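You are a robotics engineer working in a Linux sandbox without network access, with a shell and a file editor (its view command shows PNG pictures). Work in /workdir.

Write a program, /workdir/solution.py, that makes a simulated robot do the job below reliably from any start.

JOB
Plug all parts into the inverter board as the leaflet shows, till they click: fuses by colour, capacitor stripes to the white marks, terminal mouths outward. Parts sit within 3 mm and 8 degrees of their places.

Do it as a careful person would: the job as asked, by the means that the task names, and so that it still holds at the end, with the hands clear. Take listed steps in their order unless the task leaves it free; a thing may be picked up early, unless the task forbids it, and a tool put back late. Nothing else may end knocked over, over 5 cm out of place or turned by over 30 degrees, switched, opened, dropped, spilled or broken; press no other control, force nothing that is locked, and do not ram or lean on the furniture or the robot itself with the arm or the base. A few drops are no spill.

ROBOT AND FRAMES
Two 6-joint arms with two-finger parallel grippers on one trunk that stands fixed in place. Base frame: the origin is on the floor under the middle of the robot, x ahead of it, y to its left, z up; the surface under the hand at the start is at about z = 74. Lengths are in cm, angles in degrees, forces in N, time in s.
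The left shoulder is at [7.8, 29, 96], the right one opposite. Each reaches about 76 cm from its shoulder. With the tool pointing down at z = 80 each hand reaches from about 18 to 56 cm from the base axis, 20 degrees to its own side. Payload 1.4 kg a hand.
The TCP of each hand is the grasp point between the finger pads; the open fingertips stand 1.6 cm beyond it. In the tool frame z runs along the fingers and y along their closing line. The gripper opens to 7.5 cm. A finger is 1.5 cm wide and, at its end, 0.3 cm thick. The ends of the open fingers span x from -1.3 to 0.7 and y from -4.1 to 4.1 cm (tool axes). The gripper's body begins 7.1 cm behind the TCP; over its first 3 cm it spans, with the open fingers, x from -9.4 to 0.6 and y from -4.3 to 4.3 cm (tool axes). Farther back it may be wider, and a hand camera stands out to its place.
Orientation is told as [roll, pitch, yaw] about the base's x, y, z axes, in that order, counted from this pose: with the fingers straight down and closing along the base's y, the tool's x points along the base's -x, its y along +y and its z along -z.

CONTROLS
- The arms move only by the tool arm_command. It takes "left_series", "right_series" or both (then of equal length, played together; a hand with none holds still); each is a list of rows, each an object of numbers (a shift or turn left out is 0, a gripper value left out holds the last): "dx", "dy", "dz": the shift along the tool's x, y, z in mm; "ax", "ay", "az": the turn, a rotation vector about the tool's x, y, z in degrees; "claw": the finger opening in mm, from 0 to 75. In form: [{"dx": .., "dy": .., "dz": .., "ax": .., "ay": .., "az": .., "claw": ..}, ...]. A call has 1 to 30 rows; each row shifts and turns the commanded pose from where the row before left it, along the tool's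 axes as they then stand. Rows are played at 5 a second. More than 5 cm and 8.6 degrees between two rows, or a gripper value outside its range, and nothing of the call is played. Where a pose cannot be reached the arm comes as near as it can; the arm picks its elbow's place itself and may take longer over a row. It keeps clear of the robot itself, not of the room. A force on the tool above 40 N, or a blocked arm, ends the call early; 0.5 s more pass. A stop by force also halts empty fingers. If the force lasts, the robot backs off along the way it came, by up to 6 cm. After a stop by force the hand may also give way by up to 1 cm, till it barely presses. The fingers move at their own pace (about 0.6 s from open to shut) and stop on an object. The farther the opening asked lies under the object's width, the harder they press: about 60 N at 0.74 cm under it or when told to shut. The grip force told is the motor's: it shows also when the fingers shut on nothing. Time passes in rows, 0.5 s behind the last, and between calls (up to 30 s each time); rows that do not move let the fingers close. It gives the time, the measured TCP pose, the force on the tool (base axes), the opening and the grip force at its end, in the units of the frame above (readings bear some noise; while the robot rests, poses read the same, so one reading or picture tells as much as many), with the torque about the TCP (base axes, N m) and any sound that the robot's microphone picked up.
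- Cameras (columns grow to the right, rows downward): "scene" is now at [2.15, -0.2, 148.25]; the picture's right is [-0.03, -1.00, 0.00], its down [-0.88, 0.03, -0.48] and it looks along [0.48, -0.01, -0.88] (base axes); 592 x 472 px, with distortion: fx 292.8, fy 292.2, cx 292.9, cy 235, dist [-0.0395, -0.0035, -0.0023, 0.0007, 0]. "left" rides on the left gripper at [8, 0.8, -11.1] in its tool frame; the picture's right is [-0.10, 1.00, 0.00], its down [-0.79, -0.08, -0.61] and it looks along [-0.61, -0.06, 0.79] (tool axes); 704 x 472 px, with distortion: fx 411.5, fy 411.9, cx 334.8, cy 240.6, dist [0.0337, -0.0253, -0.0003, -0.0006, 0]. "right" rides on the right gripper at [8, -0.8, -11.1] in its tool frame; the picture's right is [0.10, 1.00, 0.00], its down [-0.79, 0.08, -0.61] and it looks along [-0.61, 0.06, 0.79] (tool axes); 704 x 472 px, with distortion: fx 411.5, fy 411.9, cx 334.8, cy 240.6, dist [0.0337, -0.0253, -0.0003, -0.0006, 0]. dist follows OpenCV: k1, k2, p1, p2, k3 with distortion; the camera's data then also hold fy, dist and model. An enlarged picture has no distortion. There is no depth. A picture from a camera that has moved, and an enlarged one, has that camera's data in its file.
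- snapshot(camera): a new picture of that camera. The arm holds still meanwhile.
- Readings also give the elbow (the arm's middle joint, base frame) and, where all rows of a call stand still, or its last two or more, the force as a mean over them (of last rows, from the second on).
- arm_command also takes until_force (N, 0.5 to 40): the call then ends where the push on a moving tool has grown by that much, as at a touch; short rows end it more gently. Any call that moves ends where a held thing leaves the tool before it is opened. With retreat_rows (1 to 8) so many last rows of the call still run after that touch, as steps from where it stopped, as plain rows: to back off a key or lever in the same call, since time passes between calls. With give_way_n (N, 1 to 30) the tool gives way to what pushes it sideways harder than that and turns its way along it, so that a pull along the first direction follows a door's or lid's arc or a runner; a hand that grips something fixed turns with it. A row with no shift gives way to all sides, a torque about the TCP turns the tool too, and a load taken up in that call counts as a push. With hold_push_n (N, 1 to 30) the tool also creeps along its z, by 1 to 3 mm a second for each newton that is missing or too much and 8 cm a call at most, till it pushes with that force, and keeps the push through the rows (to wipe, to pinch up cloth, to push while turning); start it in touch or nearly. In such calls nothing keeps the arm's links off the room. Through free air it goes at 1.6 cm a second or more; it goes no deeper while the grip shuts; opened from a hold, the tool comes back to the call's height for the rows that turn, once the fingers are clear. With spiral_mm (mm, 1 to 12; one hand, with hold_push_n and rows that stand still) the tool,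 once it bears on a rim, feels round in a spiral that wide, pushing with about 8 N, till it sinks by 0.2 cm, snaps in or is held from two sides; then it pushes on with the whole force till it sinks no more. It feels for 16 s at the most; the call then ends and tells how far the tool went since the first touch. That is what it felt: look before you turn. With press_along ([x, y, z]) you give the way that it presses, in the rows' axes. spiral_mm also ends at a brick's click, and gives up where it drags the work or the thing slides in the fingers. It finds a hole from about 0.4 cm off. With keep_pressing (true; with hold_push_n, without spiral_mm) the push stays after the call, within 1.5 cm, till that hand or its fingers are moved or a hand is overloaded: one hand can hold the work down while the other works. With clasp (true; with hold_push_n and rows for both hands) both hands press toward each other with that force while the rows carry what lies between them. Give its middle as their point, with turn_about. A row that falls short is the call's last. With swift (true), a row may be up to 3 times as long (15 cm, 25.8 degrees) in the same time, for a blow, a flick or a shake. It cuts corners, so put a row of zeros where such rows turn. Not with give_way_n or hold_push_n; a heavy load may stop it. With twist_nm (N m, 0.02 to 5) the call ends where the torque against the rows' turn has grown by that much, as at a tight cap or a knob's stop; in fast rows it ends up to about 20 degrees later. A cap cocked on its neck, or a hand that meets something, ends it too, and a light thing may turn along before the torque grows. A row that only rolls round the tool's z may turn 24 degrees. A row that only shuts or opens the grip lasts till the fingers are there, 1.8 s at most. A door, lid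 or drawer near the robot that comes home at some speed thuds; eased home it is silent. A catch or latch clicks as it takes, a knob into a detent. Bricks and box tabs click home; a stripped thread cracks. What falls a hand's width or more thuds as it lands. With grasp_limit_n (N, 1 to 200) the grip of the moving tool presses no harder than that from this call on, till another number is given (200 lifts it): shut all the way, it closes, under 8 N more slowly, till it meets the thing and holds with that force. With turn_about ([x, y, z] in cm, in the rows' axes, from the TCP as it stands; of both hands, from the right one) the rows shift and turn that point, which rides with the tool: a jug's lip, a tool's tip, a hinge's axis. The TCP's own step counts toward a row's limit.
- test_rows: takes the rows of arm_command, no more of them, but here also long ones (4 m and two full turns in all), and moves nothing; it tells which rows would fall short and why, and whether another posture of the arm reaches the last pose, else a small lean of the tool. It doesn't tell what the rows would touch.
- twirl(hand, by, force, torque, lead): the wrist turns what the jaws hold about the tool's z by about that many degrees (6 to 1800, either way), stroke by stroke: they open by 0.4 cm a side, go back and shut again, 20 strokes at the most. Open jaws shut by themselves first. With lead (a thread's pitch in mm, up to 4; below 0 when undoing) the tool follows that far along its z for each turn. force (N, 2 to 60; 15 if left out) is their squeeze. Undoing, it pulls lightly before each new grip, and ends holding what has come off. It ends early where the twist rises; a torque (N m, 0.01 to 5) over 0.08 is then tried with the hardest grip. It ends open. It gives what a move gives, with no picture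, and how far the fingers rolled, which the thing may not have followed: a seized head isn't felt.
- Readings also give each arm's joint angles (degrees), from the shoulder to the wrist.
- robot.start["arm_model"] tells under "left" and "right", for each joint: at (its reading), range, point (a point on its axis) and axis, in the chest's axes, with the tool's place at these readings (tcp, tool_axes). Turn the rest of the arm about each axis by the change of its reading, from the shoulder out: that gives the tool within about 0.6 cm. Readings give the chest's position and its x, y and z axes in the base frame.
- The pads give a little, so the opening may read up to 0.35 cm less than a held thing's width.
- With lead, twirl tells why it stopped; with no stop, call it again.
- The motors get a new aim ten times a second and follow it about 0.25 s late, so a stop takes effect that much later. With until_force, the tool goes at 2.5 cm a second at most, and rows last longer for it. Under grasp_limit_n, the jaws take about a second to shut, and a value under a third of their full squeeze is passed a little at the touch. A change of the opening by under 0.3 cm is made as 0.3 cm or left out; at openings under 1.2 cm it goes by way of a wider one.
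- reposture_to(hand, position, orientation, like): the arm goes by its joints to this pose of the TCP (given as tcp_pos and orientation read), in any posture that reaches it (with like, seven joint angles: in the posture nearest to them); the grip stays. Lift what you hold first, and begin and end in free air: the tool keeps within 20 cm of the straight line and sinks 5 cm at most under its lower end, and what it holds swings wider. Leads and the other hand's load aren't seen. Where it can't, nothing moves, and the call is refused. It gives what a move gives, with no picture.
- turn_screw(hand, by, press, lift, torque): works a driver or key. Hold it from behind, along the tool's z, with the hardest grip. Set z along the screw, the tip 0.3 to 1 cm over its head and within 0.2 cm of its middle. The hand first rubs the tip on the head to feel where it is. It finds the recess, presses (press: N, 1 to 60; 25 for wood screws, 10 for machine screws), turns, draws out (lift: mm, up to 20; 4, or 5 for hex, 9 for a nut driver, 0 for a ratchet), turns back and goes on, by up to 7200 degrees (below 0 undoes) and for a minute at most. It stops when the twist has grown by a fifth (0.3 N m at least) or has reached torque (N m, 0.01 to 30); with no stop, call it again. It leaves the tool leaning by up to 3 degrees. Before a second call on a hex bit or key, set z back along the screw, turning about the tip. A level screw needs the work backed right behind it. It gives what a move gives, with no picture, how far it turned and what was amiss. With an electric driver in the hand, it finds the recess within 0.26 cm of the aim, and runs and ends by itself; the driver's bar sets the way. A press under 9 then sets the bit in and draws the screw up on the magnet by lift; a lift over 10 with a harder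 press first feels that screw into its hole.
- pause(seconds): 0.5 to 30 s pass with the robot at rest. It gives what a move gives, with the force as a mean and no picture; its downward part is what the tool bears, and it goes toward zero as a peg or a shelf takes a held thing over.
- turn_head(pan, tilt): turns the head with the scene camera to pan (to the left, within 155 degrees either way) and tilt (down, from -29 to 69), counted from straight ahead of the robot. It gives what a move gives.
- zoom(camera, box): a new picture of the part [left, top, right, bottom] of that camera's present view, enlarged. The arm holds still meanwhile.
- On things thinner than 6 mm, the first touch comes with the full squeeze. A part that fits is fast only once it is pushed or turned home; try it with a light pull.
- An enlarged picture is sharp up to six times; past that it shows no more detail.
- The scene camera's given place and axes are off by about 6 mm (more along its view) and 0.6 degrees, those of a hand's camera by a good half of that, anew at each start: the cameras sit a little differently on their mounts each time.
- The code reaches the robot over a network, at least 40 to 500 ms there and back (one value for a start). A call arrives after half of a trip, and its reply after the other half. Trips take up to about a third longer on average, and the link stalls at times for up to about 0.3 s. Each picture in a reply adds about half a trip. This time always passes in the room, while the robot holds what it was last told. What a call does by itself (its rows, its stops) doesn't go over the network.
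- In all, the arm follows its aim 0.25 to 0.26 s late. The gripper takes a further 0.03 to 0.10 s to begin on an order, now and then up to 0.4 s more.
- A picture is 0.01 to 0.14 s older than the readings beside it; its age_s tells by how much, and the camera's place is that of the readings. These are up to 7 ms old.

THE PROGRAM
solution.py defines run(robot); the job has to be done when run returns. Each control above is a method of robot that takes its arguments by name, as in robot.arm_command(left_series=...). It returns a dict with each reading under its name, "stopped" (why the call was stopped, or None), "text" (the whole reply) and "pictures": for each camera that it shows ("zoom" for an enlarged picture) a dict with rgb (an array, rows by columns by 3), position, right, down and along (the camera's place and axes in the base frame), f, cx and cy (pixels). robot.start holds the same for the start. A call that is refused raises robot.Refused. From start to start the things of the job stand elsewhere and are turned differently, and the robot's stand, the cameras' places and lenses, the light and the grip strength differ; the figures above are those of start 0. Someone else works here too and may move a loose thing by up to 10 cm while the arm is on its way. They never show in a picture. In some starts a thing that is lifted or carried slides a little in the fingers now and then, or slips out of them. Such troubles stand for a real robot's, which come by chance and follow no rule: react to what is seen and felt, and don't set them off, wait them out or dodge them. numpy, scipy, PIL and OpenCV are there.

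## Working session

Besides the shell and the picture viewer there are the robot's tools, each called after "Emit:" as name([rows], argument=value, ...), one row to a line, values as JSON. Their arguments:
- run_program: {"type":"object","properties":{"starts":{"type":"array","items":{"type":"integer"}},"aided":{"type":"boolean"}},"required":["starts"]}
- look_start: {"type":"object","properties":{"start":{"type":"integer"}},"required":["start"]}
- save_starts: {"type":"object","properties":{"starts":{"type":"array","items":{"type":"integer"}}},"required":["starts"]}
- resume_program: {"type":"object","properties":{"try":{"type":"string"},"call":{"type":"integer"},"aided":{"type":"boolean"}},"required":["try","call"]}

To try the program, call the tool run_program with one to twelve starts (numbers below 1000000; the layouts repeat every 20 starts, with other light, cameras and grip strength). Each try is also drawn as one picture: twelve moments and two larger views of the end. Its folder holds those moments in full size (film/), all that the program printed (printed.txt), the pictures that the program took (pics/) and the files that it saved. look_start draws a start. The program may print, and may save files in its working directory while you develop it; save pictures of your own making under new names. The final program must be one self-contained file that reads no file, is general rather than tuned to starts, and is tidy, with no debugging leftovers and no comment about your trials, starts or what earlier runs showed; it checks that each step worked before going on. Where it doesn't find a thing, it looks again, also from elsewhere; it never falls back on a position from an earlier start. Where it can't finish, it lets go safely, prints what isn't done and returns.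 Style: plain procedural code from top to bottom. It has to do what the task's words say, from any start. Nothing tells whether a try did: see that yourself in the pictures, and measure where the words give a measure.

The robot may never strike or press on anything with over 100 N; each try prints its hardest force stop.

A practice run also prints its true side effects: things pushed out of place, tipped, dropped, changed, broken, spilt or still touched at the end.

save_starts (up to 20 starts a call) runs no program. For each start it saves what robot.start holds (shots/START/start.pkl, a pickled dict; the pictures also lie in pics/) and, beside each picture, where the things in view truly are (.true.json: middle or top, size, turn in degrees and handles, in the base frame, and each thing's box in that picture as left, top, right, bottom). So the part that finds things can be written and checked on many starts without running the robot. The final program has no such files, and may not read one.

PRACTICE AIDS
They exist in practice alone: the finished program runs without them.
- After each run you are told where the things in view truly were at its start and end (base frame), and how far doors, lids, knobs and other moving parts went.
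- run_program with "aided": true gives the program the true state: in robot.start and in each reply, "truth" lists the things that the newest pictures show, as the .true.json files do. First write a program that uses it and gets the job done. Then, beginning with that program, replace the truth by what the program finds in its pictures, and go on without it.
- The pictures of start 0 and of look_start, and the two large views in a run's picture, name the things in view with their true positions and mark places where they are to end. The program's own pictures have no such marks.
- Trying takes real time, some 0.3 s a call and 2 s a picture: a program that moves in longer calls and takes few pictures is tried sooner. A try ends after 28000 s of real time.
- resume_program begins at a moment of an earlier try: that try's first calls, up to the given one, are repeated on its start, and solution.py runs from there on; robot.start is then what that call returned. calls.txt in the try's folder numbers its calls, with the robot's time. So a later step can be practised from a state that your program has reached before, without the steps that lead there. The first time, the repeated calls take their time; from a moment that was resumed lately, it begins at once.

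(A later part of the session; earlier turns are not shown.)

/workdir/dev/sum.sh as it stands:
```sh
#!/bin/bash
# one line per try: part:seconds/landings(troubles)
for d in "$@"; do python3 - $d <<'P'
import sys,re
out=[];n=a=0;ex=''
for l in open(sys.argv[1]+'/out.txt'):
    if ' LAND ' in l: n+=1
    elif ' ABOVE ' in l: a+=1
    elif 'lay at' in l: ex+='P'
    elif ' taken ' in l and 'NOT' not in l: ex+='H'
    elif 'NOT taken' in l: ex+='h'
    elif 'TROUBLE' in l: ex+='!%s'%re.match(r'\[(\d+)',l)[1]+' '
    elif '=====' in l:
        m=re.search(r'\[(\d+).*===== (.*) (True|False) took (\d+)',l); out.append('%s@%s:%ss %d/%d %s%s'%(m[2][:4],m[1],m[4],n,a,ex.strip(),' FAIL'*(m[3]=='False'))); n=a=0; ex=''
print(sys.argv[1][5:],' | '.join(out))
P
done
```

```bash
cd /workdir && cat src/s9b_skills.py
```

```text
# ---------------------------------------------------------------- taking, passing on and laying down

def back_off(hand, opening):
    """Opens the fingers and draws them back along their own axis."""
    grip(hand, opening)
    glide(hand, tool(hand) @ BACK, speed=5, rest=0)


def close_in(hand, goal):
    """Brings the open fingers to a pose along their own axis, in steps. Returns whether they got there."""
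    if norm(offset(goal @ BACK, tool(hand)) * [1, 1, 0.2, 0.05, 0.05, 0.05]) > 0.35:
        glide(hand, goal @ pose([0, 0, -3.1]), learn=True)
    glide(hand, goal @ pose([0, 0, -1.5]), speed=3, learn=True)
    say('  half way', offset(goal @ pose([0, 0, -1.5]), tool(hand)), forces(hand), 'open', gap(hand))  #dev
    for _ in range(2):
        glide(hand, goal, speed=3)
        say('  close_in', offset(goal, tool(hand)), forces(hand))  #dev
        miss = offset(goal, tool(hand))[:3]
        if norm(miss * [1, 0.7, 0.8]) < 0.4:
            break
    return norm(miss * [1, 0.7, 0.8]) < 0.55


def lookout(part, hand, T):
    """Pose T, raised as far as the camera needs to see the part over what stands in front of it."""
    points = carry(part.pose, part_balls(part.kind)[:27, :3])
    points = (points + middle(part.kind, part.pose)) / 2
    solids = [planes(carry(B, box(*(2 * half)))) for B, half, name in obstacles(part) if name not in ('bench', 'holder')]
    poses = [T] + [P for P in (pose([0, 0, 4]) @ T, pose([0, 0, 8]) @ T) if np.isfinite(strain(hand, P))]
    return min(poses, key=lambda P: hidden(points, (P @ mount(hand))[:3, 3], solids).mean() + 0.03 * P[2, 3])


def pick(part, take):
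    """Takes a resting part, unless a close look shows that it calls for another grasp."""
    _, hand, G, width = take

    def costs():
        blocks = round_about(part, middle(part.kind, part.pose))
        return pick_costs((part.pose @ G)[None], np.array([width]), blocks, SPARES)[:, 0]

    choice = costs().argmin()
    park(OTHER[hand])
    if not allowed(hand, [part.pose @ G @ BACK, part.pose @ G]):
        S.misses += [part.pose @ G] * 3
        say('  not allowed')  #dev
        return
    travel(hand, lookout(part, hand, part.pose @ G @ BACK), claw=width + 2 * SPARES[choice], rest=3)
    if not examine(part, hand):
        return
    goal = part.pose @ G
    if not np.isfinite(costs().min() + strain(hand, goal) + strain(hand, goal @ BACK)):
        return
    if costs()[choice] > costs().min() + 1:
        grip(hand, width + 2 * SPARES[costs().argmin()])
    S.misses.append(goal)
    there = close_in(hand, goal)
    if there:
        grip(hand, 0)
    say('  gripped', gap(hand), 'of', width)  #dev
    if not there or not 0.35 < gap(hand) < width + 0.45:
        back_off(hand, max(width + 1.5, gap(hand)))
        raise Trouble('the grip on the %s missed' % part.name)
    part.hand, part.hold = hand, squared(part.kind, inv(tool(hand)) @ part.pose)
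    glide(hand, pose([0, 0, 1.5]) @ tool(hand) @ pose([0, 0, -1.5 * (lean(goal) < 15)]), speed=3)
    look_held(part)
    S.misses.pop()


def hand_over(part, seat, where):
    """Passes a part to the other hand, which takes it with the given grasp, unless it has slid on the way."""
    giver, kind, (_, taker, G, width) = part.hand, part.kind, seat
    park(taker)
    travel(giver, where @ inv(part.hold), rest=3)
    look_held(part)
    T = tool(giver) @ part.hold
    rooms = [between_hands(inv(part.hold)[None], np.array([gap(giver) + 0.08]), G[None], np.array([width]), spare)[0]
             for spare in SPARES[:4]]
    if not part.firm or norm(offset(where, T)[3:]) > 12 or max(rooms) < 0:
        return
    opening = width + 2 * next(spare for spare, room in zip(SPARES, rooms) if room >= min(max(rooms) - 0.1, 0.4))
    travel(taker, T @ G @ BACK, claw=opening, rest=3)
    for _ in range(3):
        held_at, T, pic = tool(giver), tool(giver) @ part.hold, snapshot(taker, part)
        score, seen = rate(kind, [pic], spotted(kind, pic, [T], 0.8, 1)[0], [0.3] * 3 + [1.5] * 3, prior=T)
        say('  taker sees', score, offset(T @ G, seen @ G), 'q', joints(giver), joints(taker), 'rooms', np.array(rooms)); show('taker', pic, [(kind.model, seen)], middle(kind, seen))  #dev
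        T = seen if score > 0.4 else T
        if close_in(taker, T @ G) and norm(offset(held_at, tool(giver))[:3]) < 0.35:
            grip(taker, 0)
            say('  taken', gap(taker), 'of', width, forces(taker), 'giver moved', offset(held_at, tool(giver))[:3])  #dev
            if max(width - 0.6, 0.35) < gap(taker) < width + 0.35:
                part.hand, part.hold = taker, squared(kind, inv(tool(taker)) @ tool(giver) @ inv(held_at) @ T)
                back_off(giver, gap(giver) + 2 * SPARE + 0.1)
                park(giver)
                return look_held(part)
        say('  NOT taken; giver moved', offset(held_at, tool(giver))[:3])  #dev
        back_off(taker, opening)
        look_held(part)
    part.firm = False
    raise Trouble('the %s hand missed the %s' % (taker, part.name))


def lay_down(part, seats):
    hand, width = part.hand, gap(part.hand) + 0.1
    T = plan_laying(part, seats, width)
    say('  lay at', middle(part.kind, T), 'up', T[2, :3], 'lean', lean(T @ inv(part.hold)))  #dev
    goal = T @ inv(part.hold)
    park(OTHER[hand])
    travel(hand, pose([0, 0, 2.5]) @ goal)
    check_grip(part)
    glide(hand, pose([0, 0, -0.05]) @ goal)
    part.hand, part.pose, part.laid = None, T, part.laid + 1
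    back_off(hand, width + 2 * SPARE)


# ---------------------------------------------------------------- plugging in

HOVER = 2.2  # run-up of the pins, over which the joints take up their friction
ERRORS = box(*[np.arange(-0.36, 0.37, 0.04)] * 2)  # by how much the pictures may misplace the pins


def caught(miss, blur):
    """The chance that pins which are so far off find their holes."""
    return 1 / (1 + np.exp((norm(miss) - 0.11) / blur))


def bring_witness(part, target):
    """Brings the other hand's camera to where it sees a held part and its place from the side, if there is such a view."""
    hand, other, point = part.hand, OTHER[part.hand], target[:3, 3] + [0, 0, 2]
    ray, solids, views = unit(point - (tool(hand) @ mount(hand))[:3, 3]), hiders(part), []
    holder, pressing = (whole_arm(hand, joints(hand) + thrust(hand, point, force)) for force in (0, 22))
    points = np.vstack([carry(T, part_balls(part.kind)[:, :3]) for T in (tool(hand) @ part.hold, pose([0, 0, 1]) @ target)])
    for q in viewpoints(other, point, (21, 35)):
        eye, arm = (tool_at(other, q) @ mount(other))[:3, 3], whole_arm(other, q)[::2]
        line = np.array([(*(point + share * (eye - point)), 1.5) for share in np.arange(0.3, 1, 0.1)])
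        if apart(arm, holder) > 5 and apart(arm, pressing) > 2 and apart(line, holder) > 0 and clearance(arm, [S.stand]) > 4:
            view = unit(point - eye)
            views.append((2 * hidden(points, eye, solids).mean() + (view @ ray) ** 2 + 0.7 * view[2] + norm(point - eye) / 40, q))
    say('  side views', len(views), np.sort([v[0] for v in views])[:3])  #dev
    for _, q in sorted(views, key=lambda v: v[0])[:3]:
        with suppress(Trouble):
            travel(other, q, claw=7.5)
            return True
    return False


def board_in(pic, guess):
    """Where a picture shows the board, or None."""
    T, _, quality = fit(BOARD, [pic], guess, [0.5] * 3 + [1] * 3, reaches=(7, 5, 4, 3, 2, 1.5, 1.2, 1.2))
    if quality < 0.5:
        say('  weak board', pic['camera'], quality)  #dev
        T, _, quality = max((T, _, quality), search(BOARD, pic, [guess, S.board], 40, [0.7] * 3 + [2] * 3), key=lambda f: f[2])
        say('  NO BOARD' if quality < 0.38 else '  then', quality)  #dev
    return T if quality > 0.38 else None


def sight_seat(part, target, seat, watched):
    """Looks at a held part and the board together. Corrects 'seat': the part's place as the arm's readings have it."""
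    slot, pics = inv(S.board) @ target, [snapshot(part.hand, BOARD)]
    board = board_in(pics[0], seat @ inv(slot))
    if board is not None and watched:
        side = zoom(OTHER[part.hand], target[:3, 3] + [0, 0, 2], 2, BOARD)
        seen = board_in(side, S.board)
        pics += [] if seen is None else [dict(side, pose=board @ inv(seen) @ side['pose'])]
    look_held(part, pics)
    return seat if board is None else board @ slot


def next_aim(misses):
    """Where the holes most likely are, given the places where the pins have not gone in."""
    belief = (1 + (norm(ERRORS) / 0.16) ** 2) ** -3
    for miss in misses:
        belief *= 1 - 0.7 * caught(ERRORS - miss, 0.02)
    return ERRORS[(caught(ERRORS[:, None] - ERRORS, 0.04) @ belief).argmax()]


def plug(part, target):
    """Sets the pins down where the pictures show their holes, or else close by, and presses the part home.

    One camera tells little about the part's distance and tilt, so after a miss the other hand's camera joins in.
    """
    hand, pin, planned, first = part.hand, part.kind.pin, part.hold, not part.tried
    park(OTHER[hand])
    travel(hand, pose([0, 0, pin + HOVER]) @ target @ inv(part.hold), rest=3)
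    watched = not first and bring_witness(part, target)
    seat, height, drift, misses, S.clicked = target, 0.7, np.zeros(2), [], False
    for attempt in range(11):
        aim = next_aim(misses) - drift
        glide(hand, seat @ pose([*aim, pin + height]) @ inv(part.hold), learn=True)
        seat = sight_seat(part, target, seat, watched)
        place = offset(seat, tool(hand) @ part.hold)
        say(' ABOVE', attempt, 'aim', aim, 'place', place, 'seat', offset(target, seat), 'lean', lean(tool(hand)), 'watched', watched)  #dev
        if not part.firm or norm(offset(planned, part.hold) * [1, 1, 1, 0.05, 0.05, 0.05]) > 0.6 \
                or not np.isfinite(strain(hand, target @ inv(part.hold), 57)):
            part.tried = True
            return
        if place[2] < pin + 0.2:
            height = min(height + 0.35, 1.4)
        elif norm(place[:2] - aim) < 0.7 and norm(place[3:]) < 3:
            part.tried = True
            set_down(hand, carry(part.hold, [0, 0, -pin]), carry(seat, [*aim, 0]))
            say(' LAND', 'place', offset(seat, tool(hand) @ part.hold), 'pin', pin, forces(hand))  #dev
            misses.append(press_home(part, target, seat, watched)[:2])
            drift += 0.4 * np.clip(misses[-1] - aim - drift, -0.25, 0.25)
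        if S.clicked:
            part.hand, part.pose, part.seated = None, target, True
            back_off(hand, gap(hand) + 2 * SPARE)
            part.seated = S.clicked
            return
        glide(hand, seat @ pose([*aim, pin + HOVER]) @ inv(part.hold), speed=5)
        if first and part.tried:
            return
    part.firm = False
    raise Trouble('the %s does not find its holes' % part.name)


def press_home(part, target, seat, watched):
    """Presses harder and harder while the pins sink in, till the part clicks, and then eases off.

    Returns where the part was last seen, in the frame of its place.
    """
    hand, T = part.hand, tool(part.hand) @ part.hold
    place, push = offset(seat, T), thrust(hand, T[:3, 3], 1)
    bottom = leading(hand, [solve(hand, pose([0, 0, -np.clip(place[2], 0, 0.4)]) @ tool(hand))])[-1]
    for force, rows, sunk in ((12, 4, 0.15), (24, 4, 0.3), (31, 6, 0.3)):
        try:
            play(hand, np.linspace(S.aim[hand], bottom + force * push, rows + 1)[1:], rest=2)
        except Trouble:
            if not S.clicked:
                raise
        if not S.clicked:
            seat = sight_seat(part, target, tool(hand) @ part.hold @ inv(nudge(np.eye(4), place)), watched)
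            place = offset(seat, tool(hand) @ part.hold)
            say(' PRESS', force, 'place', place, forces(hand), S.clicked)  #dev
        else: say(' PRESS', force, 'snap', forces(hand))  #dev
        if S.clicked or place[2] > part.kind.pin - sunk:
            break
    play(hand, [(S.aim[hand] + joints(hand)) / 2, joints(hand)], rest=0)
    return place


# ---------------------------------------------------------------- the job

NO_SEATS = {hand: [] for hand in HANDS}


def present_grasp(part):
    """The grasp with which a part is held, rated like the nearest of its kind's grasps."""
    table, G = grasps_of(part.kind), inv(part.hold)
    k = [norm(((table.pose - G)[:, :3] * [2, 2, 2, 1]).reshape(-1, 12)).argmin()]
    return SimpleNamespace(pose=G[None], width=table.width[k], cost=table.cost[k], aside=table.aside[k])


def pass_on(part, target, seats):
    """Plugs a held part in, or gives it to the other hand, or lays it down: whichever promises most."""
    hand, grasp, limit = part.hand, present_grasp(part), detour_cost(part, seats) + 3
    if not part.firm or norm(offset(part.hold, squared(part.kind, part.hold))[3:]) > 5:
        return lay_down(part, seats)
    direct = min([seat[0] for seat in seatings(part, target, hand, grasp, 1)] + [limit])
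    take = (grasp.cost[0], hand, grasp.pose[0], grasp.width[0])
    cost, _, seat, where = handover(part, [take], seats[OTHER[hand]], direct - 2 * (direct < limit))
    say('OPTIONS', part.name, hand, 'direct', direct, 'handover', cost if seat else None, 'limit', limit)  #dev
    if seat:
        hand_over(part, seat, where)
    elif direct < limit:
        plug(part, target)
    else:
        lay_down(part, seats)


def fetch(name, seats):
    """Takes the handiest loose part of a kind."""
    if name in missing():
        survey({name})
    plans = [(*plan_fetch(part, seats), part) for part in loose_parts() if part.name == name and part.pose is not None]
    cost, take, part = min(plans, key=lambda plan: plan[0], default=(0, None, None))
    if take is None:
        for part in loose_parts():
            part.pose = None
        raise Trouble('no %s is within reach' % name)
    say('FETCH', name, take[1], 'cost', cost, 'at', middle(part.kind, part.pose), 'lean', lean(part.pose @ take[2]), 'w', take[3])  #dev
    pick(part, take)


def recover():
    """After trouble: notes what has left the fingers and lifts the hands off whatever they touch."""
    call('pause', seconds=1)
    for hand in HANDS:
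        part = held_by(hand)
        if part and gap(hand) < 0.35:
            part.hand = part.pose = None
        if clearance(placed(tool(hand), carried_balls(hand, gap(hand))), obstacles()) < 1:
            with suppress(Trouble):
                glide(hand, pose([0, 0, 2.5]) @ tool(hand))


def filled(target):
    return any(part.seated and part.pose is target for part in S.parts)


def fill(name, target):
    """Gets a part of that name into its place, as far as that can be done."""
    seats = all_seatings(next(part for part in S.parts if part.name == name and not part.seated), target)
    for _ in range(24):
        checkpoint()  #dev
        part = held_by('left') or held_by('right')
        try:
            if part is None:
                fetch(name, seats)
            elif part.name != name:
                lay_down(part, NO_SEATS)
            else:
                pass_on(part, target, seats)
        except Trouble as trouble:
            print('Trying again:', trouble)
            say('TROUBLE', trouble)  #dev
            recover()
        if filled(target):
            return


def inspect(places):
    """Looks at the board from above. A part that is not in its place, or the wrong way round, counts as loose again."""
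    for hand in HANDS:
        park(hand)
    pic = zoom('scene', S.board[:3, 3], 4.5)
    for part in S.parts:
        if part.seated and any(part.pose is target for _, target in places):
            kind, view, turned = part.kind, dict(pic, hiders=hiders(part)), part.pose @ turn(z=180)
            right, wrong = (rate(kind, [view], T, [0.15, 0.15, 0.1, 1, 1, 2])[0] for T in (part.pose, turned))
            say('  inspect', part.name, right, wrong)  #dev
            if kind is KINDS['capacitor'] and wrong > right + 0.08:
                part.seated, part.pose = False, turned
            elif right < 0.25:
                part.seated, part.pose = False, None
    cv2.imwrite('o%04d_inspect.jpg' % len(LOG), overlay(pic, [(p.kind.model, p.pose) for p in S.parts if p.seated][-3:], 2))  #dev


def read_places():
    """Each step's places as (name, pose), with the fuses sorted by the colours of the labels on the board."""
    steps = [[(name, S.board @ pose(slot)) for name, slot in step] for step in STEPS]
    pic = zoom('scene', S.board[:3, 3], 4.5)
    for step in steps:
        names, targets = zip(*step)
        if names[0].endswith('fuse'):
            label = box(np.arange(-1.4, 1.5, 0.2), (-2, -1.6), (-1.3,))
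            colours = np.float32([[np.median(colours_at(pic, carry(T, label)), axis=0) for T in targets]])
            hues = cv2.cvtColor(colours * S.balance['scene'], cv2.COLOR_RGB2HSV)[0, :, 0]
            say('  label hues', hues)  #dev
            step[:] = zip(min(itertools.permutations(names), key=lambda order: np.sqrt(
                abs(hues - [np.mean(SHADES[KINDS[name].colour][0]) for name in order])).sum()), targets)
    return steps


def get_ready():
    """Finds the board and the fixtures, calibrates the arms and finds the parts."""
    for hand in HANDS:
        park(hand)
    call('turn_head', pan=0, tilt=58)
    find_board()
    find_stand()
    balance([S.lens['scene']])
    map_fixtures(scene_tiles())
    S.fixtures.append(UNKNOWN)
    for hand in HANDS:
        calibrate_arm(hand)
    survey(set(KINDS))


def let_go(hand):
    """Lays down what the hand holds, or else lowers it over the bench as far as there is room, and takes the hand away."""
    for _ in range(3):
        try:
            if held_by(hand):
                lay_down(held_by(hand), NO_SEATS)
            return park(hand)
        except Trouble:
            recover()
    with suppress(Trouble):
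        if held_by(hand):
            travel(hand, pose([30, 8 * SIDE[hand], 88], DOWN))
            room = clearance(placed(tool(hand), carried_balls(hand, gap(hand))), obstacles())
            glide(hand, pose([0, 0, min(0.2 - room, 0)]) @ tool(hand))
            back_off(hand, gap(hand) + 2 * SPARE)


def run(robot):
    begin(robot)
    try:
        get_ready()
        for places in read_places():
            for _ in range(2):
                for name, target in places:
                    if not filled(target):
                        fill(name, target)
                with suppress(Trouble):
                    inspect(places)
                if all(filled(target) for _, target in places):
                    break
    except Trouble as trouble:
        print('Giving up:', trouble)
    for hand in HANDS:
        let_go(hand)
    left = [part.name for part in S.parts if not part.seated]
    print('Not plugged in: ' + ', '.join(left) if left else 'All parts are plugged in.')
```

Emit:
run_program(starts=[1,6,10,13], aided=true)

```text
start 1: the program ran to its end; ended at 1268 s after 590 calls; force stops 0; side effects: none; picture: runs/028_start1/film.png
truly, at the start (base frame, cm): smoothing capacitor middle [65.2, 32.8, 75.2], turned 64.0 degrees; smoothing capacitor middle [34.7, 24.3, 77.0], turned -92.0 degrees; smoothing capacitor middle [41.9, 24.1, 77.0], turned -92.0 degrees; heat sink middle [56.2, -5.1, 75.2], turned 2.0 degrees; drive transformer middle [61.8, -21.5, 75.5], turned 130.0 degrees; ring choke middle [57.1, 10.2, 74.8], turned 21.0 degrees; changeover relay middle [25.5, -4.2, 75.0], turned 6.0 degrees; changeover relay middle [28.8, 7.7, 75.0], turned 64.0 degrees; blade fuse middle [34.8, 37.4, 74.4], turned 166.0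 degrees; blade fuse middle [48.5, 44.7, 74.4], turned -22.0 degrees; blade fuse middle [27.5, 24.5, 75.9], turned -92.0 degrees; driver module middle [27.4, 16.4, 74.6], turned 36.0 degrees; terminal plug middle [44.4, -20.9, 75.9], turned -90.0 degrees; terminal plug middle [30.0, -20.8, 75.9], turned -90.0 degrees; parts holder middle [38.4, 27.6, 74.7], turned -92.0 degrees; parts holder middle [40.9, -17.5, 74.7], turned -90.0 degrees
truly, at the end (base frame, cm): smoothing capacitor middle [47.7, 15.5, 77.9], turned -90.0 degrees; smoothing capacitor middle [47.7, 10.7, 77.9], turned -90.0 degrees; smoothing capacitor middle [47.7, 5.9, 77.9], turned -90.0 degrees; heat sink middle [47.9, -1.0, 77.5], turned -90.0 degrees; drive transformer middle [42.3, 15.0, 77.4], turned -90.0 degrees; ring choke middle [44.7, 8.1, 77.0], turned -113.0 degrees; changeover relay middle [42.5, 3.5, 78.5], turned -90.0 degrees; changeover relay middle [42.5, -1.6, 78.5], turned -90.0 degrees; blade fuse middle [37.7, 15.7, 78.0], turned -90.0 degrees; blade fuse middle [37.7, 11.3, 78.0], turned -90.0 degrees; blade fuse middle [37.7, 6.9, 78.1], turned -90.0 degrees; driver module middle [37.5, 0.5, 78.2], turned -90.0 degrees; terminal plug middle [42.7, -6.3, 77.7], turned -90.0 degrees; terminal plug middle [37.7, -6.3, 77.7], turned -90.0 degrees; multimeter middle [28.5, 61.5, 75.1], turned -90.0 degrees; tray middle [34.5, 49.0, 75.1], turned -90.0 degrees
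Trying again: the right arm was stopped: stopped in row 30 (right hand): the arm was blocked; the commanded pose is now the measured one
All parts are plugged in.

start 6: the program ran to its end; ended at 1682 s after 834 calls; force stops 0; side effects: none; picture: runs/028_start6/film.png
truly, at the start (base frame, cm): smoothing capacitor middle [61.6, 9.7, 75.2], turned -177.0 degrees; smoothing capacitor middle [38.7, 10.8, 77.0], turned -89.0 degrees; smoothing capacitor middle [45.9, 10.8, 77.0], turned -89.0 degrees; heat sink middle [62.8, -1.3, 75.2], turned -89.0 degrees; drive transformer middle [33.1, -14.6, 75.5], turned -105.0 degrees; ring choke middle [42.2, 24.6, 74.8], turned 145.0 degrees; changeover relay middle [36.9, -23.7, 75.4], turned -43.0 degrees; blade fuse middle [31.5, 17.5, 75.9], turned -89.0 degrees; blade fuse middle [62.3, 25.6, 74.4], turned 16.0 degrees; blade fuse middle [31.5, 10.7, 75.9], turned -89.0 degrees; driver module middle [37.0, -5.5, 74.9], turned -111.0 degrees; terminal plug middle [49.1, -38.5, 75.9], turned -86.0 degrees; terminal plug middle [29.1, -22.5, 74.8], turned -175.0 degrees; multimeter middle [33.5, 46.5, 75.1], turned -90.0 degrees; tray middle [39.5, 34.0, 75.1], turned -90.0 degrees; fuse tin middle [44.0, 45.5, 75.0], turned -90.0 degrees
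truly, at the end (base frame, cm): smoothing capacitor middle [52.7, 0.5, 77.9], turned -90.0 degrees; smoothing capacitor middle [52.7, -9.1, 77.8], turned -90.0 degrees; smoothing capacitor middle [52.7, -4.3, 77.9], turned -90.0 degrees; heat sink middle [52.9, -16.0, 77.5], turned -90.0 degrees; drive transformer middle [47.3, 0.0, 77.4], turned -90.0 degrees; ring choke middle [47.3, -5.9, 77.7], turned -90.0 degrees; changeover relay middle [47.4, -11.5, 78.5], turned -90.0 degrees; changeover relay middle [47.5, -16.5, 78.5], turned -90.0 degrees; blade fuse middle [42.7, 0.7, 78.1], turned -90.0 degrees; blade fuse middle [42.7, -3.7, 78.0], turned -90.0 degrees; blade fuse middle [42.7, -8.1, 78.1], turned -90.0 degrees; driver module middle [42.5, -14.6, 78.2], turned -90.0 degrees; terminal plug middle [47.7, -21.3, 77.7], turned -90.0 degrees; terminal plug middle [42.7, -21.3, 77.7], turned -90.0 degrees; multimeter middle [33.5, 46.5, 75.1], turned -90.0 degrees; fuse tin middle [44.0, 45.5, 75.0], turned -90.0 degrees
Trying again: the capacitor does not find its holes
All parts are plugged in.

start 10: the program ran to its end; ended at 1108 s after 514 calls; force stops 0; side effects: none; picture: runs/028_start10/film.png
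truly, at the start (base frame, cm): smoothing capacitor middle [52.8, 29.8, 77.0], turned -90.0 degrees; smoothing capacitor middle [28.5, 14.1, 75.2], turned -150.0 degrees; smoothing capacitor middle [45.6, 23.0, 77.0], turned -90.0 degrees; heat sink middle [28.7, -9.5, 75.2], turned -3.0 degrees; drive transformer middle [42.8, -21.8, 76.5], turned -98.0 degrees; ring choke middle [25.2, -1.5, 74.8], turned 81.0 degrees; changeover relay middle [55.0, 7.4, 75.0], turned 177.0 degrees; changeover relay middle [59.0, -12.8, 75.0], turned -31.0 degrees; blade fuse middle [31.2, 29.8, 75.9], turned -90.0 degrees; blade fuse middle [45.6, 29.8, 75.9], turned -90.0 degrees; blade fuse middle [31.2, 23.0, 75.9], turned -90.0 degrees; driver module middle [35.6, -20.8, 76.4], turned -98.0 degrees; terminal plug middle [41.8, -28.5, 75.9], turned -98.0 degrees; terminal plug middle [27.6, -26.6, 75.9], turned -98.0 degrees; parts holder middle [42.0, 26.4, 74.7], turned -90.0 degrees; parts holder middle [38.7, -24.7, 74.7], turned -98.0 degrees
truly, at the end (base frame, cm): smoothing capacitor middle [47.7, 0.9, 77.8], turned -90.0 degrees; smoothing capacitor middle [47.7, 10.5, 77.9], turned -90.0 degrees; smoothing capacitor middle [47.7, 5.6, 77.9], turned -90.0 degrees; heat sink middle [47.9, -6.0, 77.5], turned -90.0 degrees; drive transformer middle [42.3, 10.0, 77.4], turned -90.0 degrees; ring choke middle [42.3, 4.1, 77.6], turned -90.0 degrees; changeover relay middle [42.5, -1.5, 78.5], turned -90.0 degrees; changeover relay middle [42.4, -6.5, 78.5], turned -90.0 degrees; blade fuse middle [37.7, 10.7, 78.1], turned -90.0 degrees; blade fuse middle [37.7, 6.3, 78.1], turned -90.0 degrees; blade fuse middle [37.7, 1.9, 78.1], turned -90.0 degrees; driver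 module middle [37.5, -4.5, 78.2], turned -90.0 degrees; terminal plug middle [37.7, -11.3, 77.7], turned -90.0 degrees; terminal plug middle [42.7, -11.3, 77.7], turned -90.0 degrees; multimeter middle [28.5, 56.5, 75.1], turned -90.0 degrees; tray middle [34.5, 44.0, 75.1], turned -90.0 degrees
All parts are plugged in.

start 13: the program ran to its end; ended at 1825 s after 923 calls; force stops 1, the hardest at 40 N; side effects: none; picture: runs/028_start13/film.png
truly, at the start (base frame, cm): smoothing capacitor middle [51.8, 38.9, 75.2], turned -61.0 degrees; smoothing capacitor middle [34.4, 21.2, 77.0], turned -88.0 degrees; smoothing capacitor middle [41.6, 21.5, 77.0], turned -88.0 degrees; heat sink middle [67.1, -21.0, 75.2], turned -173.0 degrees; drive transformer middle [53.0, -14.1, 75.5], turned -77.0 degrees; ring choke middle [19.4, 2.6, 74.8], turned 60.0 degrees; changeover relay middle [54.2, -0.4, 75.0], turned -169.0 degrees; changeover relay middle [26.1, 4.0, 75.0], turned -41.0 degrees; blade fuse middle [27.0, 27.8, 75.9], turned -88.0 degrees; blade fuse middle [41.4, 28.3, 75.9], turned -88.0 degrees; blade fuse middle [18.8, 8.4, 74.4], turned 156.0 degrees; driver module middle [54.5, -30.0, 74.6], turned 162.0 degrees; terminal plug middle [44.1, -17.7, 74.8], turned 60.0 degrees; terminal plug middle [28.0, -8.8, 75.2], turned 180.0 degrees; parts holder middle [37.9, 24.8, 74.7], turned -88.0 degrees; parts holder middle [35.9, -25.5, 74.7], turned -90.0 degrees
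truly, at the end (base frame, cm): smoothing capacitor middle [42.7, 10.5, 77.9], turned -90.0 degrees; smoothing capacitor middle [42.7, 0.9, 77.9], turned -90.0 degrees; smoothing capacitor middle [42.7, 5.7, 77.9], turned -90.0 degrees; heat sink middle [42.9, -6.0, 77.5], turned -90.0 degrees; drive transformer middle [37.3, 10.0, 77.4], turned -90.0 degrees; ring choke middle [37.9, -18.2, 75.6], turned 179.0 degrees; changeover relay middle [37.5, -6.5, 78.5], turned -90.0 degrees; changeover relay middle [37.5, -1.5, 78.5], turned -90.0 degrees; blade fuse middle [32.7, 10.7, 78.1], turned -90.0 degrees; blade fuse middle [32.7, 6.3, 78.1], turned -90.0 degrees; blade fuse middle [32.7, 1.9, 78.0], turned -90.0 degrees; driver module middle [32.5, -4.6, 78.2], turned -90.0 degrees; terminal plug middle [32.7, -11.3, 77.7], turned -90.0 degrees; terminal plug middle [37.7, -11.3, 77.6], turned -90.0 degrees; multimeter middle [23.5, 56.5, 75.1], turned -90.0 degrees; tray middle [29.5, 44.0, 75.1], turned -90.0 degrees
Trying again: the right hand missed the choke
Trying again: the choke does not find its holes
Trying again: the choke is not where it was
Trying again: the choke is not where it was
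Trying again: the left hand missed the capacitor
Not plugged in: choke
```

```bash
cd /workdir && bash dev/sum.sh runs/028_start* ; cat dev/lands.sh; grep -n "=====" runs/028_start1/out.txt | head -30
```

```text
028_start1 chok@100:119s 1/1 H | tran@139:78s 1/1 H | capa@159:35s 1/1  | capa@176:34s 1/1  | capa@265:226s 2/3 HP!214 PH | heat@301:77s 1/1 H | driv@337:76s 1/1 H | rela@370:66s 1/1 H | rela@405:79s 1/1 H | oran@428:39s 1/1  | gree@515:150s 5/5 H | yell@551:80s 1/1 H | term@569:32s 1/1  | term@588:33s 1/1 
028_start10 chok@99:139s 1/1 H | tran@143:85s 2/2  | capa@163:37s 1/1  | capa@200:75s 2/2  | capa@233:80s 1/1 H | heat@273:84s 1/1 H | driv@291:35s 1/1  | rela@333:86s 1/1 H | rela@378:92s 2/2 H | oran@400:36s 1/1  | gree@419:35s 1/1  | yell@438:33s 1/1  | term@476:67s 2/2  | term@511:68s 2/2 
028_start13 chok@326:525s 12/12 HhHhHh!98 PH!284 P!292 !302 FAIL | tran@356:67s 1/1 H | capa@377:36s 1/1  | capa@395:32s 1/1  | capa@492:232s 1/1 HPHhHhHh!454 PH | heat@529:77s 1/1 H | driv@563:72s 1/1 H | rela@596:61s 1/1 H | rela@669:122s 4/4 H | oran@721:91s 1/1 PH | gree@754:64s 2/2  | yell@774:36s 1/1  | term@834:125s 2/2 PH | term@918:145s 4/4 H
028_start6 chok@126:155s 3/3 H | tran@164:74s 1/1 H | capa@188:42s 1/2  | capa@386:349s 13/13 !338 PH | capa@471:194s 3/3 HPH | heat@520:111s 1/1 PH | driv@554:78s 1/1 H | rela@592:68s 1/1 H | rela@655:138s 2/2 PH | oran@706:84s 3/3  | gree@739:67s 1/1 H | yell@761:41s 1/1  | term@785:38s 1/1  | term@832:105s 1/1 PH
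#!/bin/bash
grep -E "ABOVE|LAND|PRESS|=====|TROUBLE|steered" $1/out.txt | python3 -c "
import sys,re
out=''
for l in sys.stdin:
    if 'ABOVE' in l:
        m=re.search(r'\[(\d+) .*ABOVE (\d+) aim (\[.*?\]).*lean (\S+)',l); out+='\n %s %s%s L%.0f'%(m[1],m[2],m[3].replace('0.','.'),float(m[4]))
    elif 'steered' in l: w=l.split(); out+=' s%s q%.0f'%(w[3],float(w[6]))
    elif 'LAND' in l:
        m=re.search(r'place \[(.*?)\] pin (\S+)',l); v=list(map(float,m[1].split())); out+=(' land %.2f %.2f dz%.2f'%(v[0],v[1],v[2]-float(m[2]))).replace('0.','.'); pin=float(m[2])
    elif 'PRESS' in l:
        m=re.search(r'PRESS (\d+) place \[(.*?)\]',l)
        if m: v=list(map(float,m[2].split())); out+=(' |P%s %.2f %.2f dz%.2f'%(m[1],v[0],v[1],v[2]-pin)).replace('0.','.')
        else: out+=' SNAP'
    else: out+='\n'+l[:60].strip()
print(out)
"
56:[100 226s] ===== choke True took 119 real 288
84:[139 304s] ===== transformer True took 78 real 382
102:[159 344s] ===== capacitor True took 35 real 431
118:[176 377s] ===== capacitor True took 34 real 469
187:[265 603s] ===== capacitor True took 226 real 796
218:[301 692s] ===== heat sink True took 77 real 896
246:[337 768s] ===== driver True took 76 real 1001
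277:[370 839s] ===== relay True took 66 real 1090
306:[405 918s] ===== relay True took 79 real 1183
327:[428 962s] ===== orange fuse True took 39 real 1229
389:[515 1112s] ===== green fuse True took 150 real 1416
417:[551 1192s] ===== yellow fuse True took 80 real 1515
436:[569 1230s] ===== terminal True took 32 real 1568
455:[588 1263s] ===== terminal True took 33 real 1614
```

```bash
cd /workdir && cat src/s4_arms.py src/s9a_track.py
```

```text
# ---------------------------------------------------------------- readings and calibration
# Each arm has 24 corrections: joint offsets, joint give under load, a nudge of its base and one of its camera.

CORRECTION_MEAN = np.r_[np.zeros(6), 0, 0.05, 0.02, 0.27, 0.15, 0, np.zeros(12)]
CORRECTION_SIGMA = np.r_[0.7, 0.5, 0.5, 2.5, 1.8, 1.5, 0.01, 0.04, 0.04, 0.12, 0.2, 0.01,
                         1.2, 0.7, 0.7, 0.4, 0.5, 0.5, 0.3, 0.3, 0.3, 0.25, 0.25, 0.25]
BACKLASH = np.array([0.17, 0.07, 0.02, 0.05, 0.05, 0.06])
STIFFNESS = np.array([80, 80, 80, 10, 10, 10])  # N m per radian


def call(name, **arguments):
    try:
        reply = getattr(S.robot, name)(**arguments)
    except S.robot.Refused as refusal:
        raise Trouble('%s was refused: %s' % (name, refusal))
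    if 'left_tcp_pos' in reply:
        S.now = reply
    for sound in re.findall(r'\b(snap|pop)\b', ' '.join(re.findall('heard:.*', reply['text']))):
        S.clicked = sound == 'snap'
    return reply


def read_tool(hand):
    R = Rotation.from_euler('xyz', S.now[hand + '_orientation'], degrees=True).as_matrix()
    return pose(S.now[hand + '_tcp_pos'], R @ DOWN)


def gap(hand):
    return S.now[hand + '_finger_gap']


def joints(hand):
    """The joint readings, made finer with the reading of the tool's place."""
    q = np.delete(S.now[hand + '_joint angles'], 2)
    miss = carry(inv(forward(hand, q)), S.now[hand + '_tcp_pos'])
    return q + np.linalg.lstsq(joint_twists(hand, q, np.eye(4))[:3], miss, rcond=0.05)[0]


def loads(hand, q):
    """The torque (N m) that the arm's weight puts on each joint."""
    tool, places, axes = chain(hand, q)
    centres = np.vstack([(places[1:4] + places[2:5]) / 2, places[4], carry(tool, [-3.5, 0, -9])])
    weights = np.array([0.128, 0.098, 0.044, 0.039, 0.078]) * (np.arange(1, 6) >= np.arange(6)[:, None])
    arms = ((centres - places[:, None]) * weights[..., None]).sum(1)
    return arms[:, 0] * axes[:, 1] - arms[:, 1] * axes[:, 0]


def stand(hand):
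    shoulder = pose([6, 30 * SIDE[hand], 96])
    return nudge(shoulder, S.correction[hand][12:18]) @ inv(shoulder)


def mount(hand):
    return nudge(S.mount[hand], S.correction[hand][18:])


def true_joints(hand, q):
    return q + S.correction[hand][:6] + S.correction[hand][6:12] * loads(hand, q)


def settled_joints(hand):
    """The joint readings, less the play that the last motion has taken up."""
    q = joints(hand)
    return q - BACKLASH * S.way[hand]


def tool_at(hand, q):
    return stand(hand) @ forward(hand, true_joints(hand, q))


def tool(hand):
    """Where the tool truly is."""
    return tool_at(hand, settled_joints(hand))


def rough_joints(hand, T):
    """The readings at which the tool is about at T, or at each of a stack of poses."""
    c = S.correction[hand]
    return inverse(hand, inv(stand(hand)) @ T) - c[:6] - c[6:12] * [0, 10, 5.2, 0.4, 0, 0]


def solve(hand, T):
    """The readings at which the tool is truly at T."""
    q = rough_joints(hand, T)
    return q + inverse(hand, inv(stand(hand)) @ T) - true_joints(hand, q)


def weigh(information, shift, angle):
    """A whitening matrix for a fit, with a floor under its errors."""
    spread = inv(information + 1e-4 * np.eye(6)) + np.diag([shift ** 2] * 3 + [angle ** 2] * 3)
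    return np.linalg.cholesky(inv(spread)).T


def calibrate(hand):
    """Fits the arm's corrections to all sightings of the board and of the hand's own fingers."""
    for _ in range(3):
        c = S.correction[hand]
        A, b = [np.diag(1 / CORRECTION_SIGMA)], [(CORRECTION_MEAN - c) / CORRECTION_SIGMA]
        for q, seen, white in S.sightings[hand] + S.finger_sightings[hand]:
            frame = mount(hand) @ seen
            J = np.zeros((6, 24))
            J[:, 18:] = lever(seen)
            if q is None:
                miss = offset(frame, np.eye(4))
            else:
                miss = offset(tool_at(hand, q) @ frame, S.board)
                J[:, :6] = joint_twists(hand, true_joints(hand, q), frame)
                J[:, 6:12] = J[:, :6] * loads(hand, q)
                J[:, 12:18] = lever(inv(pose([6, 30 * SIDE[hand], 96])) @ S.board)
            trust = 1 if _ == 0 else 1 / np.sqrt(1 + norm(white @ miss) ** 2 / 25)
            A.append(trust * white @ J)
            b.append(trust * white @ miss)
        S.correction[hand] = c + np.linalg.lstsq(np.vstack(A), np.concatenate(b), rcond=None)[0]


def lever(T):
    """How a frame that lies at T in another is nudged by a nudge of that other (6 x 6)."""
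    R = T[:3, :3]
    return np.block([[R.T, (np.radians(np.cross(np.eye(3), T[:3, 3])) @ R).T], [np.zeros((3, 3)), R.T]])


# ---------------------------------------------------------------- pictures

def given_pose(pic):
    U, _, V = np.linalg.svd(np.c_[pic['right'], pic['down'], pic['along']])
    return pose(pic['position'], U @ V)


def hiders(skip=None):
    """The hands, the fixtures and the parts that are held or seated, as solids in the world."""
    solids = [s for hand in HANDS for s in moved(hand_solids(gap(hand)), tool(hand), 0.06)]
    names = ('stand', 'holder') + ('base', 'board', 'socket') * (skip is not BOARD)
    solids += [planes(carry(T, box(*(2 * half - 0.1)))) for T, half, name in S.fixtures if name in names]
    for part in S.parts:
        if (part.seated or part.hand) and part is not skip:
            T = tool(part.hand) @ part.hold if part.hand else part.pose
            solids += moved([planes(box(*part.kind.size[:2], (0, part.kind.size[2])))], T, 0.08)
    return solids


def dress(pic, camera, skip):
    pic = dict(pic, camera=camera, hiders=hiders(skip))
    pic['pose'] = S.scene_fix @ given_pose(pic) if camera == 'scene' else tool(camera) @ mount(camera)
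    return pic


def snapshot(camera, skip=None):
    pic = dress(call('snapshot', camera=camera)['pictures'][camera], camera, skip)
    S.lens[camera] = pic
    return pic


def zoom(camera, point, times, skip=None):
    """An enlarged picture round a point of the world."""
    whole = dict(S.lens[camera])
    if camera != 'scene':
        whole['pose'] = tool(camera) @ mount(camera)
    size = np.array(whole['rgb'].shape[1::-1])
    corner = np.clip(pixel(whole, point) - size / times / 2, 0, size - size / times)
    reply = call('zoom', camera=camera, box=[int(v) for v in (*corner, *(corner + size / times))])
    return dress(reply['pictures']['zoom'], camera, skip)


# ---------------------------------------------------------------- moving
# S.aim holds the commanded joints. Friction keeps each joint behind its aim, as a rule by S.lag and just now by S.trail,
# so fine moves aim that far ahead.

def row(step):
    return dict(zip(('dx', 'dy', 'dz', 'ax', 'ay', 'az'), (step * [10, 10, 10, 1, 1, 1]).tolist()))


def rows_to(hand, aims):
    """Rows that take the commanded pose through the given joint angles."""
    rows, q, A = [], S.aim[hand], forward(hand, S.aim[hand])
    for aim in aims:
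        for count in itertools.count(1):
            poses = [A] + [forward(hand, q + (aim - q) * (k + 1) / count) for k in range(count)]
            steps = np.array([offset(a, b) for a, b in zip(poses, poses[1:])])
            if norm(steps[:, :3]).max() < 4 and norm(steps[:, 3:]).max() < 8.4:
                break
        rows += [row(step) for step in steps]
        q, A = aim, poses[-1]
    return rows


def play(hand, aims, claw=None, rest=1, **options):
    """Plays a path of commanded joint angles."""
    aims = [np.clip(aim, LOW + 0.3, HIGH - 0.3) for aim in aims]
    rows = rows_to(hand, aims) + [{'dx': 0.} for _ in range(rest)]
    if claw is not None:
        rows[0]['claw'] = float(np.clip(10 * claw, 0, 75))
    before = joints(hand)
    if aims:
        S.aim[hand], S.trail[hand] = aims[-1], np.zeros(6)
    for first in range(0, len(rows), 30):
        reply = call('arm_command', **{hand + '_series': rows[first:first + 30]}, **options)
        S.adrift[hand] |= 'out of reach' in reply['text']
        if reply['stopped']:
            for each in HANDS:
                S.aim[each], S.adrift[each] = joints(each), True
            raise Trouble('the %s arm was stopped: %s' % (hand, reply['stopped']))
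    q = joints(hand)
    ahead = S.aim[hand] - q
    S.way[hand] = np.where(abs(q - before) > 0.15, np.sign(np.where(abs(ahead) > 0.2, ahead, q - before)), S.way[hand])


def anchor(hand):
    """Makes the commanded pose a known one again. The hand has to be in free air."""
    q = np.clip(joints(hand), LOW + 1, HIGH - 1)
    T = forward(hand, q)
    angles = Rotation.from_matrix(T[:3, :3] @ DOWN).as_euler('xyz', degrees=True)
    with suppress(Trouble):
        call('reposture_to', hand=hand, position=T[:3, 3].tolist(), orientation=angles.tolist(),
             like=np.insert(q, 2, 0).tolist())
        S.adrift[hand] = False
    S.aim[hand] = q


def leading(hand, path):
    """Aims that make the joints follow a path of wanted angles in spite of their friction."""
    path = np.vstack([settled_joints(hand), path])
    way = np.sign(path[-1] - path[0]) * (abs(path[-1] - path[0]) > 0.12)
    lag = np.where(way > 0, *S.lag[hand])
    lag += 0.8 * (S.trail[hand] * way > 0) * (abs(S.trail[hand]) - lag)
    return list(path + np.where(way == 0, S.way[hand] * BACKLASH, way * (lag + BACKLASH)))


def learn_lag(hand, motion):
    """Notes how far the joints trail their aims after they have turned by so much in free air."""
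    q = joints(hand)
    trail = np.clip(S.aim[hand] - q, -2.2, 2.2)
    S.trail[hand] = trail * (abs(motion) > 0.4) * (trail * motion > 0)
    for side, known in zip((1, -1), S.lag[hand]):
        known += 0.2 * (q[2] > 55) * (S.trail[hand] * side > 0) * np.clip(abs(trail) - known, -0.5, 0.5)


def thrust(hand, point, force):
    """How far the aims have to lead the soft joints to press straight down on a point with that force."""
    arms = np.degrees(joint_twists(hand, joints(hand), inv(tool(hand)) @ pose(point))[2]) / 100
    return np.degrees(-force * arms / STIFFNESS)


def glide(hand, goal, speed=2.5, learn=False, rest=2):
    """Moves the tool in a straight line to a true pose, at so many cm a second."""
    start, before = tool(hand), joints(hand)
    step = offset(start, goal)
    count = int(max(norm(step[:3]) * 5 / speed, norm(step[3:]) / speed, 1.5) + 0.5)
    play(hand, leading(hand, [solve(hand, between(start, goal, (k + 1) / count)) for k in range(count)]), rest=rest)
    if learn:
        learn_lag(hand, joints(hand) - before)


def set_down(hand, tip, point):
    """Lowers a point of the tool frame on to a point just below it and lets it bear there lightly.

    The wrist steers, in small steps, while the other joints rest in their friction. Then the shoulder alone goes down.
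    """
    shoulder_lag = max(S.trail[hand][1], S.lag[hand][0, 1])
    for steps_left in range(9, -1, -1):
        q, T, step = joints(hand), tool(hand) @ pose(tip), np.zeros(6)
        J = T[:3, :3] @ joint_twists(hand, q, pose(tip))[:3]
        step[[1, 3, 4]] = np.linalg.solve(J[:, [1, 3, 4]], point - T[:3, 3])
        aim = q + (S.lag[hand][0] - S.lag[hand][1]) / 2
        if norm(J[:2, 3:] @ step[3:]) < 0.11 - 0.006 * steps_left or not steps_left:
            break
        way = np.sign(step) * (abs(step) > 0.09) * [0, 0, 0, 1, 1, 0]
        lead = way * (np.where(way > 0, *S.lag[hand]) + BACKLASH * (1 - way * S.way[hand]))
        aim = np.where(way == 0, aim, q + step + lead)
        play(hand, [(S.aim[hand] + aim) / 2, aim])
    say('   steered', 9 - steps_left, norm(J[:2, 3:] @ step[3:]), 'q3', q[2])  #dev
    down, push = (q + step + shoulder_lag + 0.6 - aim) * np.eye(6)[1], thrust(hand, point, 4)
    play(hand, [aim + down * share for share in (0.5, 0.7, 0.85, 1, 1)] + [aim + down + push * share for share in (0.5, 1)])


def grip(hand, opening, **options):
    play(hand, [], claw=opening, rest=3, **options)


# ---------------------------------------------------------------- keeping track of the loose parts

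def loose_parts():
    return [part for part in S.parts if not part.seated and part.hand is None]


def missing():
    return {part.name for part in loose_parts() if part.pose is None}


def unclaimed(point, distance):
    return all(norm((middle(part.kind, part.pose) - point)[:2]) > distance
               for part in loose_parts() if part.pose is not None)


def matches_at(pic, point, names, radius):
    """(match, pose, name) for each kind round a point; less where a close look has not found that kind."""
    matches = []
    for name in sorted(names):
        score, T = locate(KINDS[name], pic, point, radius)
        if T is not None:
            doubts = sum(n == name and norm(p - middle(KINDS[name], T)) < 2 for n, p in S.refuted)
            matches.append((score - 0.12 * doubts, T, name))
    return matches


def adopt(matches, least):
    """Gives the best matches to the parts that are missing."""
    for score, T, name in sorted(matches, key=lambda m: -m[0]):
        if score > least and name in missing() and unclaimed(middle(KINDS[name], T), 1.6):
            next(part for part in loose_parts() if part.name == name and part.pose is None).pose = T
            say('  found', name, score, middle(KINDS[name], T), 'up', T[2, :3], 'yaw', yaw_of(T))  #dev


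def scene_tiles():
    for hand in HANDS:
        park(hand)
    snapshot('scene')
    return [zoom('scene', np.array([x, y, 75]), 2.8) for x in (32, 62) for y in (27, -22)]


def matches_on_board(pic):
    points = carry(S.board, box(np.arange(-14, 15, 3.5), np.arange(-8.75, 9, 3.5), (1,)))
    return [match for point in points if in_frame(pic, point)
            for match in matches_at(pic, point, missing() & set(likely_kinds(pic, point)), 2.5)]


def matches_from_hand(point):
    """Looks down on the place round a point with the camera of a free hand."""
    for hand in sorted(HANDS, key=lambda h: -SIDE[h] * point[1]):
        views = [] if held_by(hand) else viewpoints(hand, point, (27, 34))
        if len(views):
            park(OTHER[hand])
            travel(hand, min(views, key=lambda q: (tool_at(hand, q) @ mount(hand))[2, 2]), claw=7.5)
            pic = snapshot(hand)
            return matches_on_board(pic) + [
                match for spot in spots([pic]) if unclaimed(spot, 2)
                for match in matches_at(pic, spot, missing() & set(likely_kinds(pic, spot)), 2)]
    return []


def gone(part, pic):
    """Whether the picture shows bare wood or foam where the part was known to lie."""
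    points = carry(part.pose, seen_skin(part.kind.model, pic, part.pose)[:, :3])
    u, v = np.rint(pixel(pic, points[in_frame(pic, points)])).astype(int).T
    return len(u) > 8 and pic['bare'][v, u].mean() > 0.6


def survey(wanted):
    """Looks for the missing parts with the scene camera, and for the wanted kinds also with the hands' cameras."""
    tiles, matches = scene_tiles(), []
    map_fixtures(tiles)

    def tile_of(point):
        return min(tiles, key=lambda pic: abs(pixel(pic, point) / pic['rgb'].shape[1::-1] - 0.5).max())

    for part in loose_parts():
        if part.pose is not None and gone(part, tile_of(part.pose[:3, 3])):
            say('  gone', part.name)  #dev
            part.pose = None
    for point in spots(tiles):
        names = missing() & set(likely_kinds(tile_of(point), point))
        if names and unclaimed(point, 1.8):
            matches += matches_at(zoom('scene', point, 6), point, names, 1.8)
    adopt(matches, 0.65)
    if missing():
        say('  missing', missing())  #dev
        matches += matches_on_board(zoom('scene', S.board[:3, 3], 4))
        adopt(matches, 0.65)
    S.fixtures.append(UNKNOWN)
    for x, y in ((24, 0), (24, -28), (24, 28), (42, 0), (54, -26), (54, 26), (56, 0)):
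        if missing() & wanted:
            with suppress(Trouble):
                matches += matches_from_hand(np.array([x, y, TABLE_Z]))
            adopt(matches, 0.65)
    S.fixtures.pop()
    adopt(matches, 0.5)
    say('  survey done; missing', missing())  #dev


def examine(part, hand):
    """Takes a close look at a resting part. Returns whether it lies much as it was known to."""
    known, kind, point = part.pose, part.kind, middle(part.kind, part.pose)
    pic = snapshot(hand)
    score, T = locate(kind, pic, point, 2, known)
    if T is not None: show('examine', pic, [(kind.model, T)], middle(kind, T)); say('  examine', part.name, score, offset(known, T))  #dev
    others = {p.name for p in loose_parts()} & set(likely_kinds(pic, point)) - {part.name}
    if score < 0.42 or score < 0.7 and any(match > score + 0.05 and norm(middle(KINDS[name], P) - middle(kind, T)) < 1.5
                                           for match, P, name in matches_at(pic, point, others, 2)):
        S.refuted.append((part.name, point))
        part.pose = None
        raise Trouble('the %s is not where it was' % part.name)
    part.pose = T
    return norm(offset(known, T)[3:]) < 16


# ---------------------------------------------------------------- keeping track of a held part
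# 'hold' is the part's pose in the tool frame; 'firm' tells that a picture has confirmed it.

def squared(kind, hold):
    """The pose that a part takes when the fingers close on it: centred between them and flat against them."""
    across = hold[1, :3].copy()
    if kind is KINDS['capacitor'] and abs(across[2]) < 0.7:
        across[2] = 0
    else:
        across *= abs(across) == abs(across).max()
    swing = np.cross(hold[:3, :3] @ unit(across), [0, 1, 0])
    centre = middle(kind, hold)
    return pose(centre * [1, 0, 1], rot(np.degrees(swing / np.sinc(np.arcsin(norm(swing)) / np.pi)))) @ pose(-centre) @ hold


def other_ways(kind):
    """Turns of a part about its own axis that are easily mistaken for each other."""
    angles = range(30, 360, 30) if kind is KINDS['capacitor'] else [180] * (kind.ways == 1)
    return [turn(z=angle) for angle in angles]


def spotted(kind, pic, guesses, radius, keep):
    """The best few of the guessed poses, each shifted by up to so many cm to where the picture shows the part."""
    scale = pic['f'] / norm(pic['pose'][:3, 3] - middle(kind, guesses[0]))
    step = max(2, round(0.12 * scale))
    shifts, found = shift_grid(radius * scale, step), []
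    for T in guesses:
        scores = colour_scores(kind, pic, T, shifts) + edge_scores(kind.model, pic, T, shifts, step / 2)
        found.append((scores.max(), swung(pic, T, shifts[scores.argmax()])))
    return [T for _, T in sorted(found, key=lambda f: -f[0])[:keep]]


def check_grip(part):
    if gap(part.hand) < 0.35:
        part.hand = part.pose = None
        raise Trouble('the %s has slipped out' % part.name)


def look_held(part, pics=None):
    """Finds how a part lies in the fingers: as it was believed to, unless it has clearly slid or is turned."""
    check_grip(part)
    kind, A, known = part.kind, tool(part.hand), squared(part.kind, part.hold)
    pics = [dict(pic, hiders=hiders(part), held=True) for pic in pics or [snapshot(part.hand)]]
    roll, centre = 8 * (kind is KINDS['capacitor']), middle(kind, known)
    inertia = 0.055 if len(pics) == 1 else 0.015

    def refit(T, shift, tilt):
        sigma = np.array([shift, 0.07, shift, 0.6, tilt, 0.6]) + np.r_[0, 0, 0, roll * abs(known[:3, 2])]
        score, T = rate(kind, pics, A @ squared(kind, inv(A) @ T), sigma, axes=A[:3, :3])
        hold, seen = inv(A) @ T, np.array([len(seen_edges(kind.model, pic, T)) for pic in pics])
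        surprise = (norm(middle(kind, hold) - centre) / 0.2) ** 2 + (norm(hold[:3, 2] - known[:3, 2]) / 0.045) ** 2
        turned = norm(hold[:3, 0] - known[:3, 0]) > 0.5
        return score * np.mean(seen / (seen + 15)) - inertia * np.log1p(surprise) - 0.04 * turned, score, T

    tilts = [A @ pose(centre, rot([0, tilt, 0])) @ pose(-centre) @ known for tilt in (0, -7, 7, -15, 15, -25, 25)]
    fits = [refit(tilts[0], 0.12, 1.2)]
    fits += [refit(T, 0.3, 3) for pic in pics for T in spotted(kind, pic, tilts[:1], 0.5, 1) + spotted(kind, pic, tilts, 1.1, 3)]
    say('  held', part.name, 'gap', gap(part.hand), *[np.array(f[:2]) for f in fits])  #dev
    best = max(fits, key=lambda f: f[0])
    if other_ways(kind):
        ways = spotted(kind, pics[0], [best[2] @ way for way in other_ways(kind)], 0.2, 2)
        best = max([best] + [refit(T, 0.12, 1.2) for T in ways], key=lambda f: f[0])
    say('     moved', best[1], offset(part.hold, inv(A) @ best[2]))  #dev
    part.hold, part.firm = inv(A) @ best[2], best[1] > 0.38
    for pic in pics: show('held' if pic is pics[0] else 'side', pic, [(kind.model, best[2])], middle(kind, best[2]))  #dev
```

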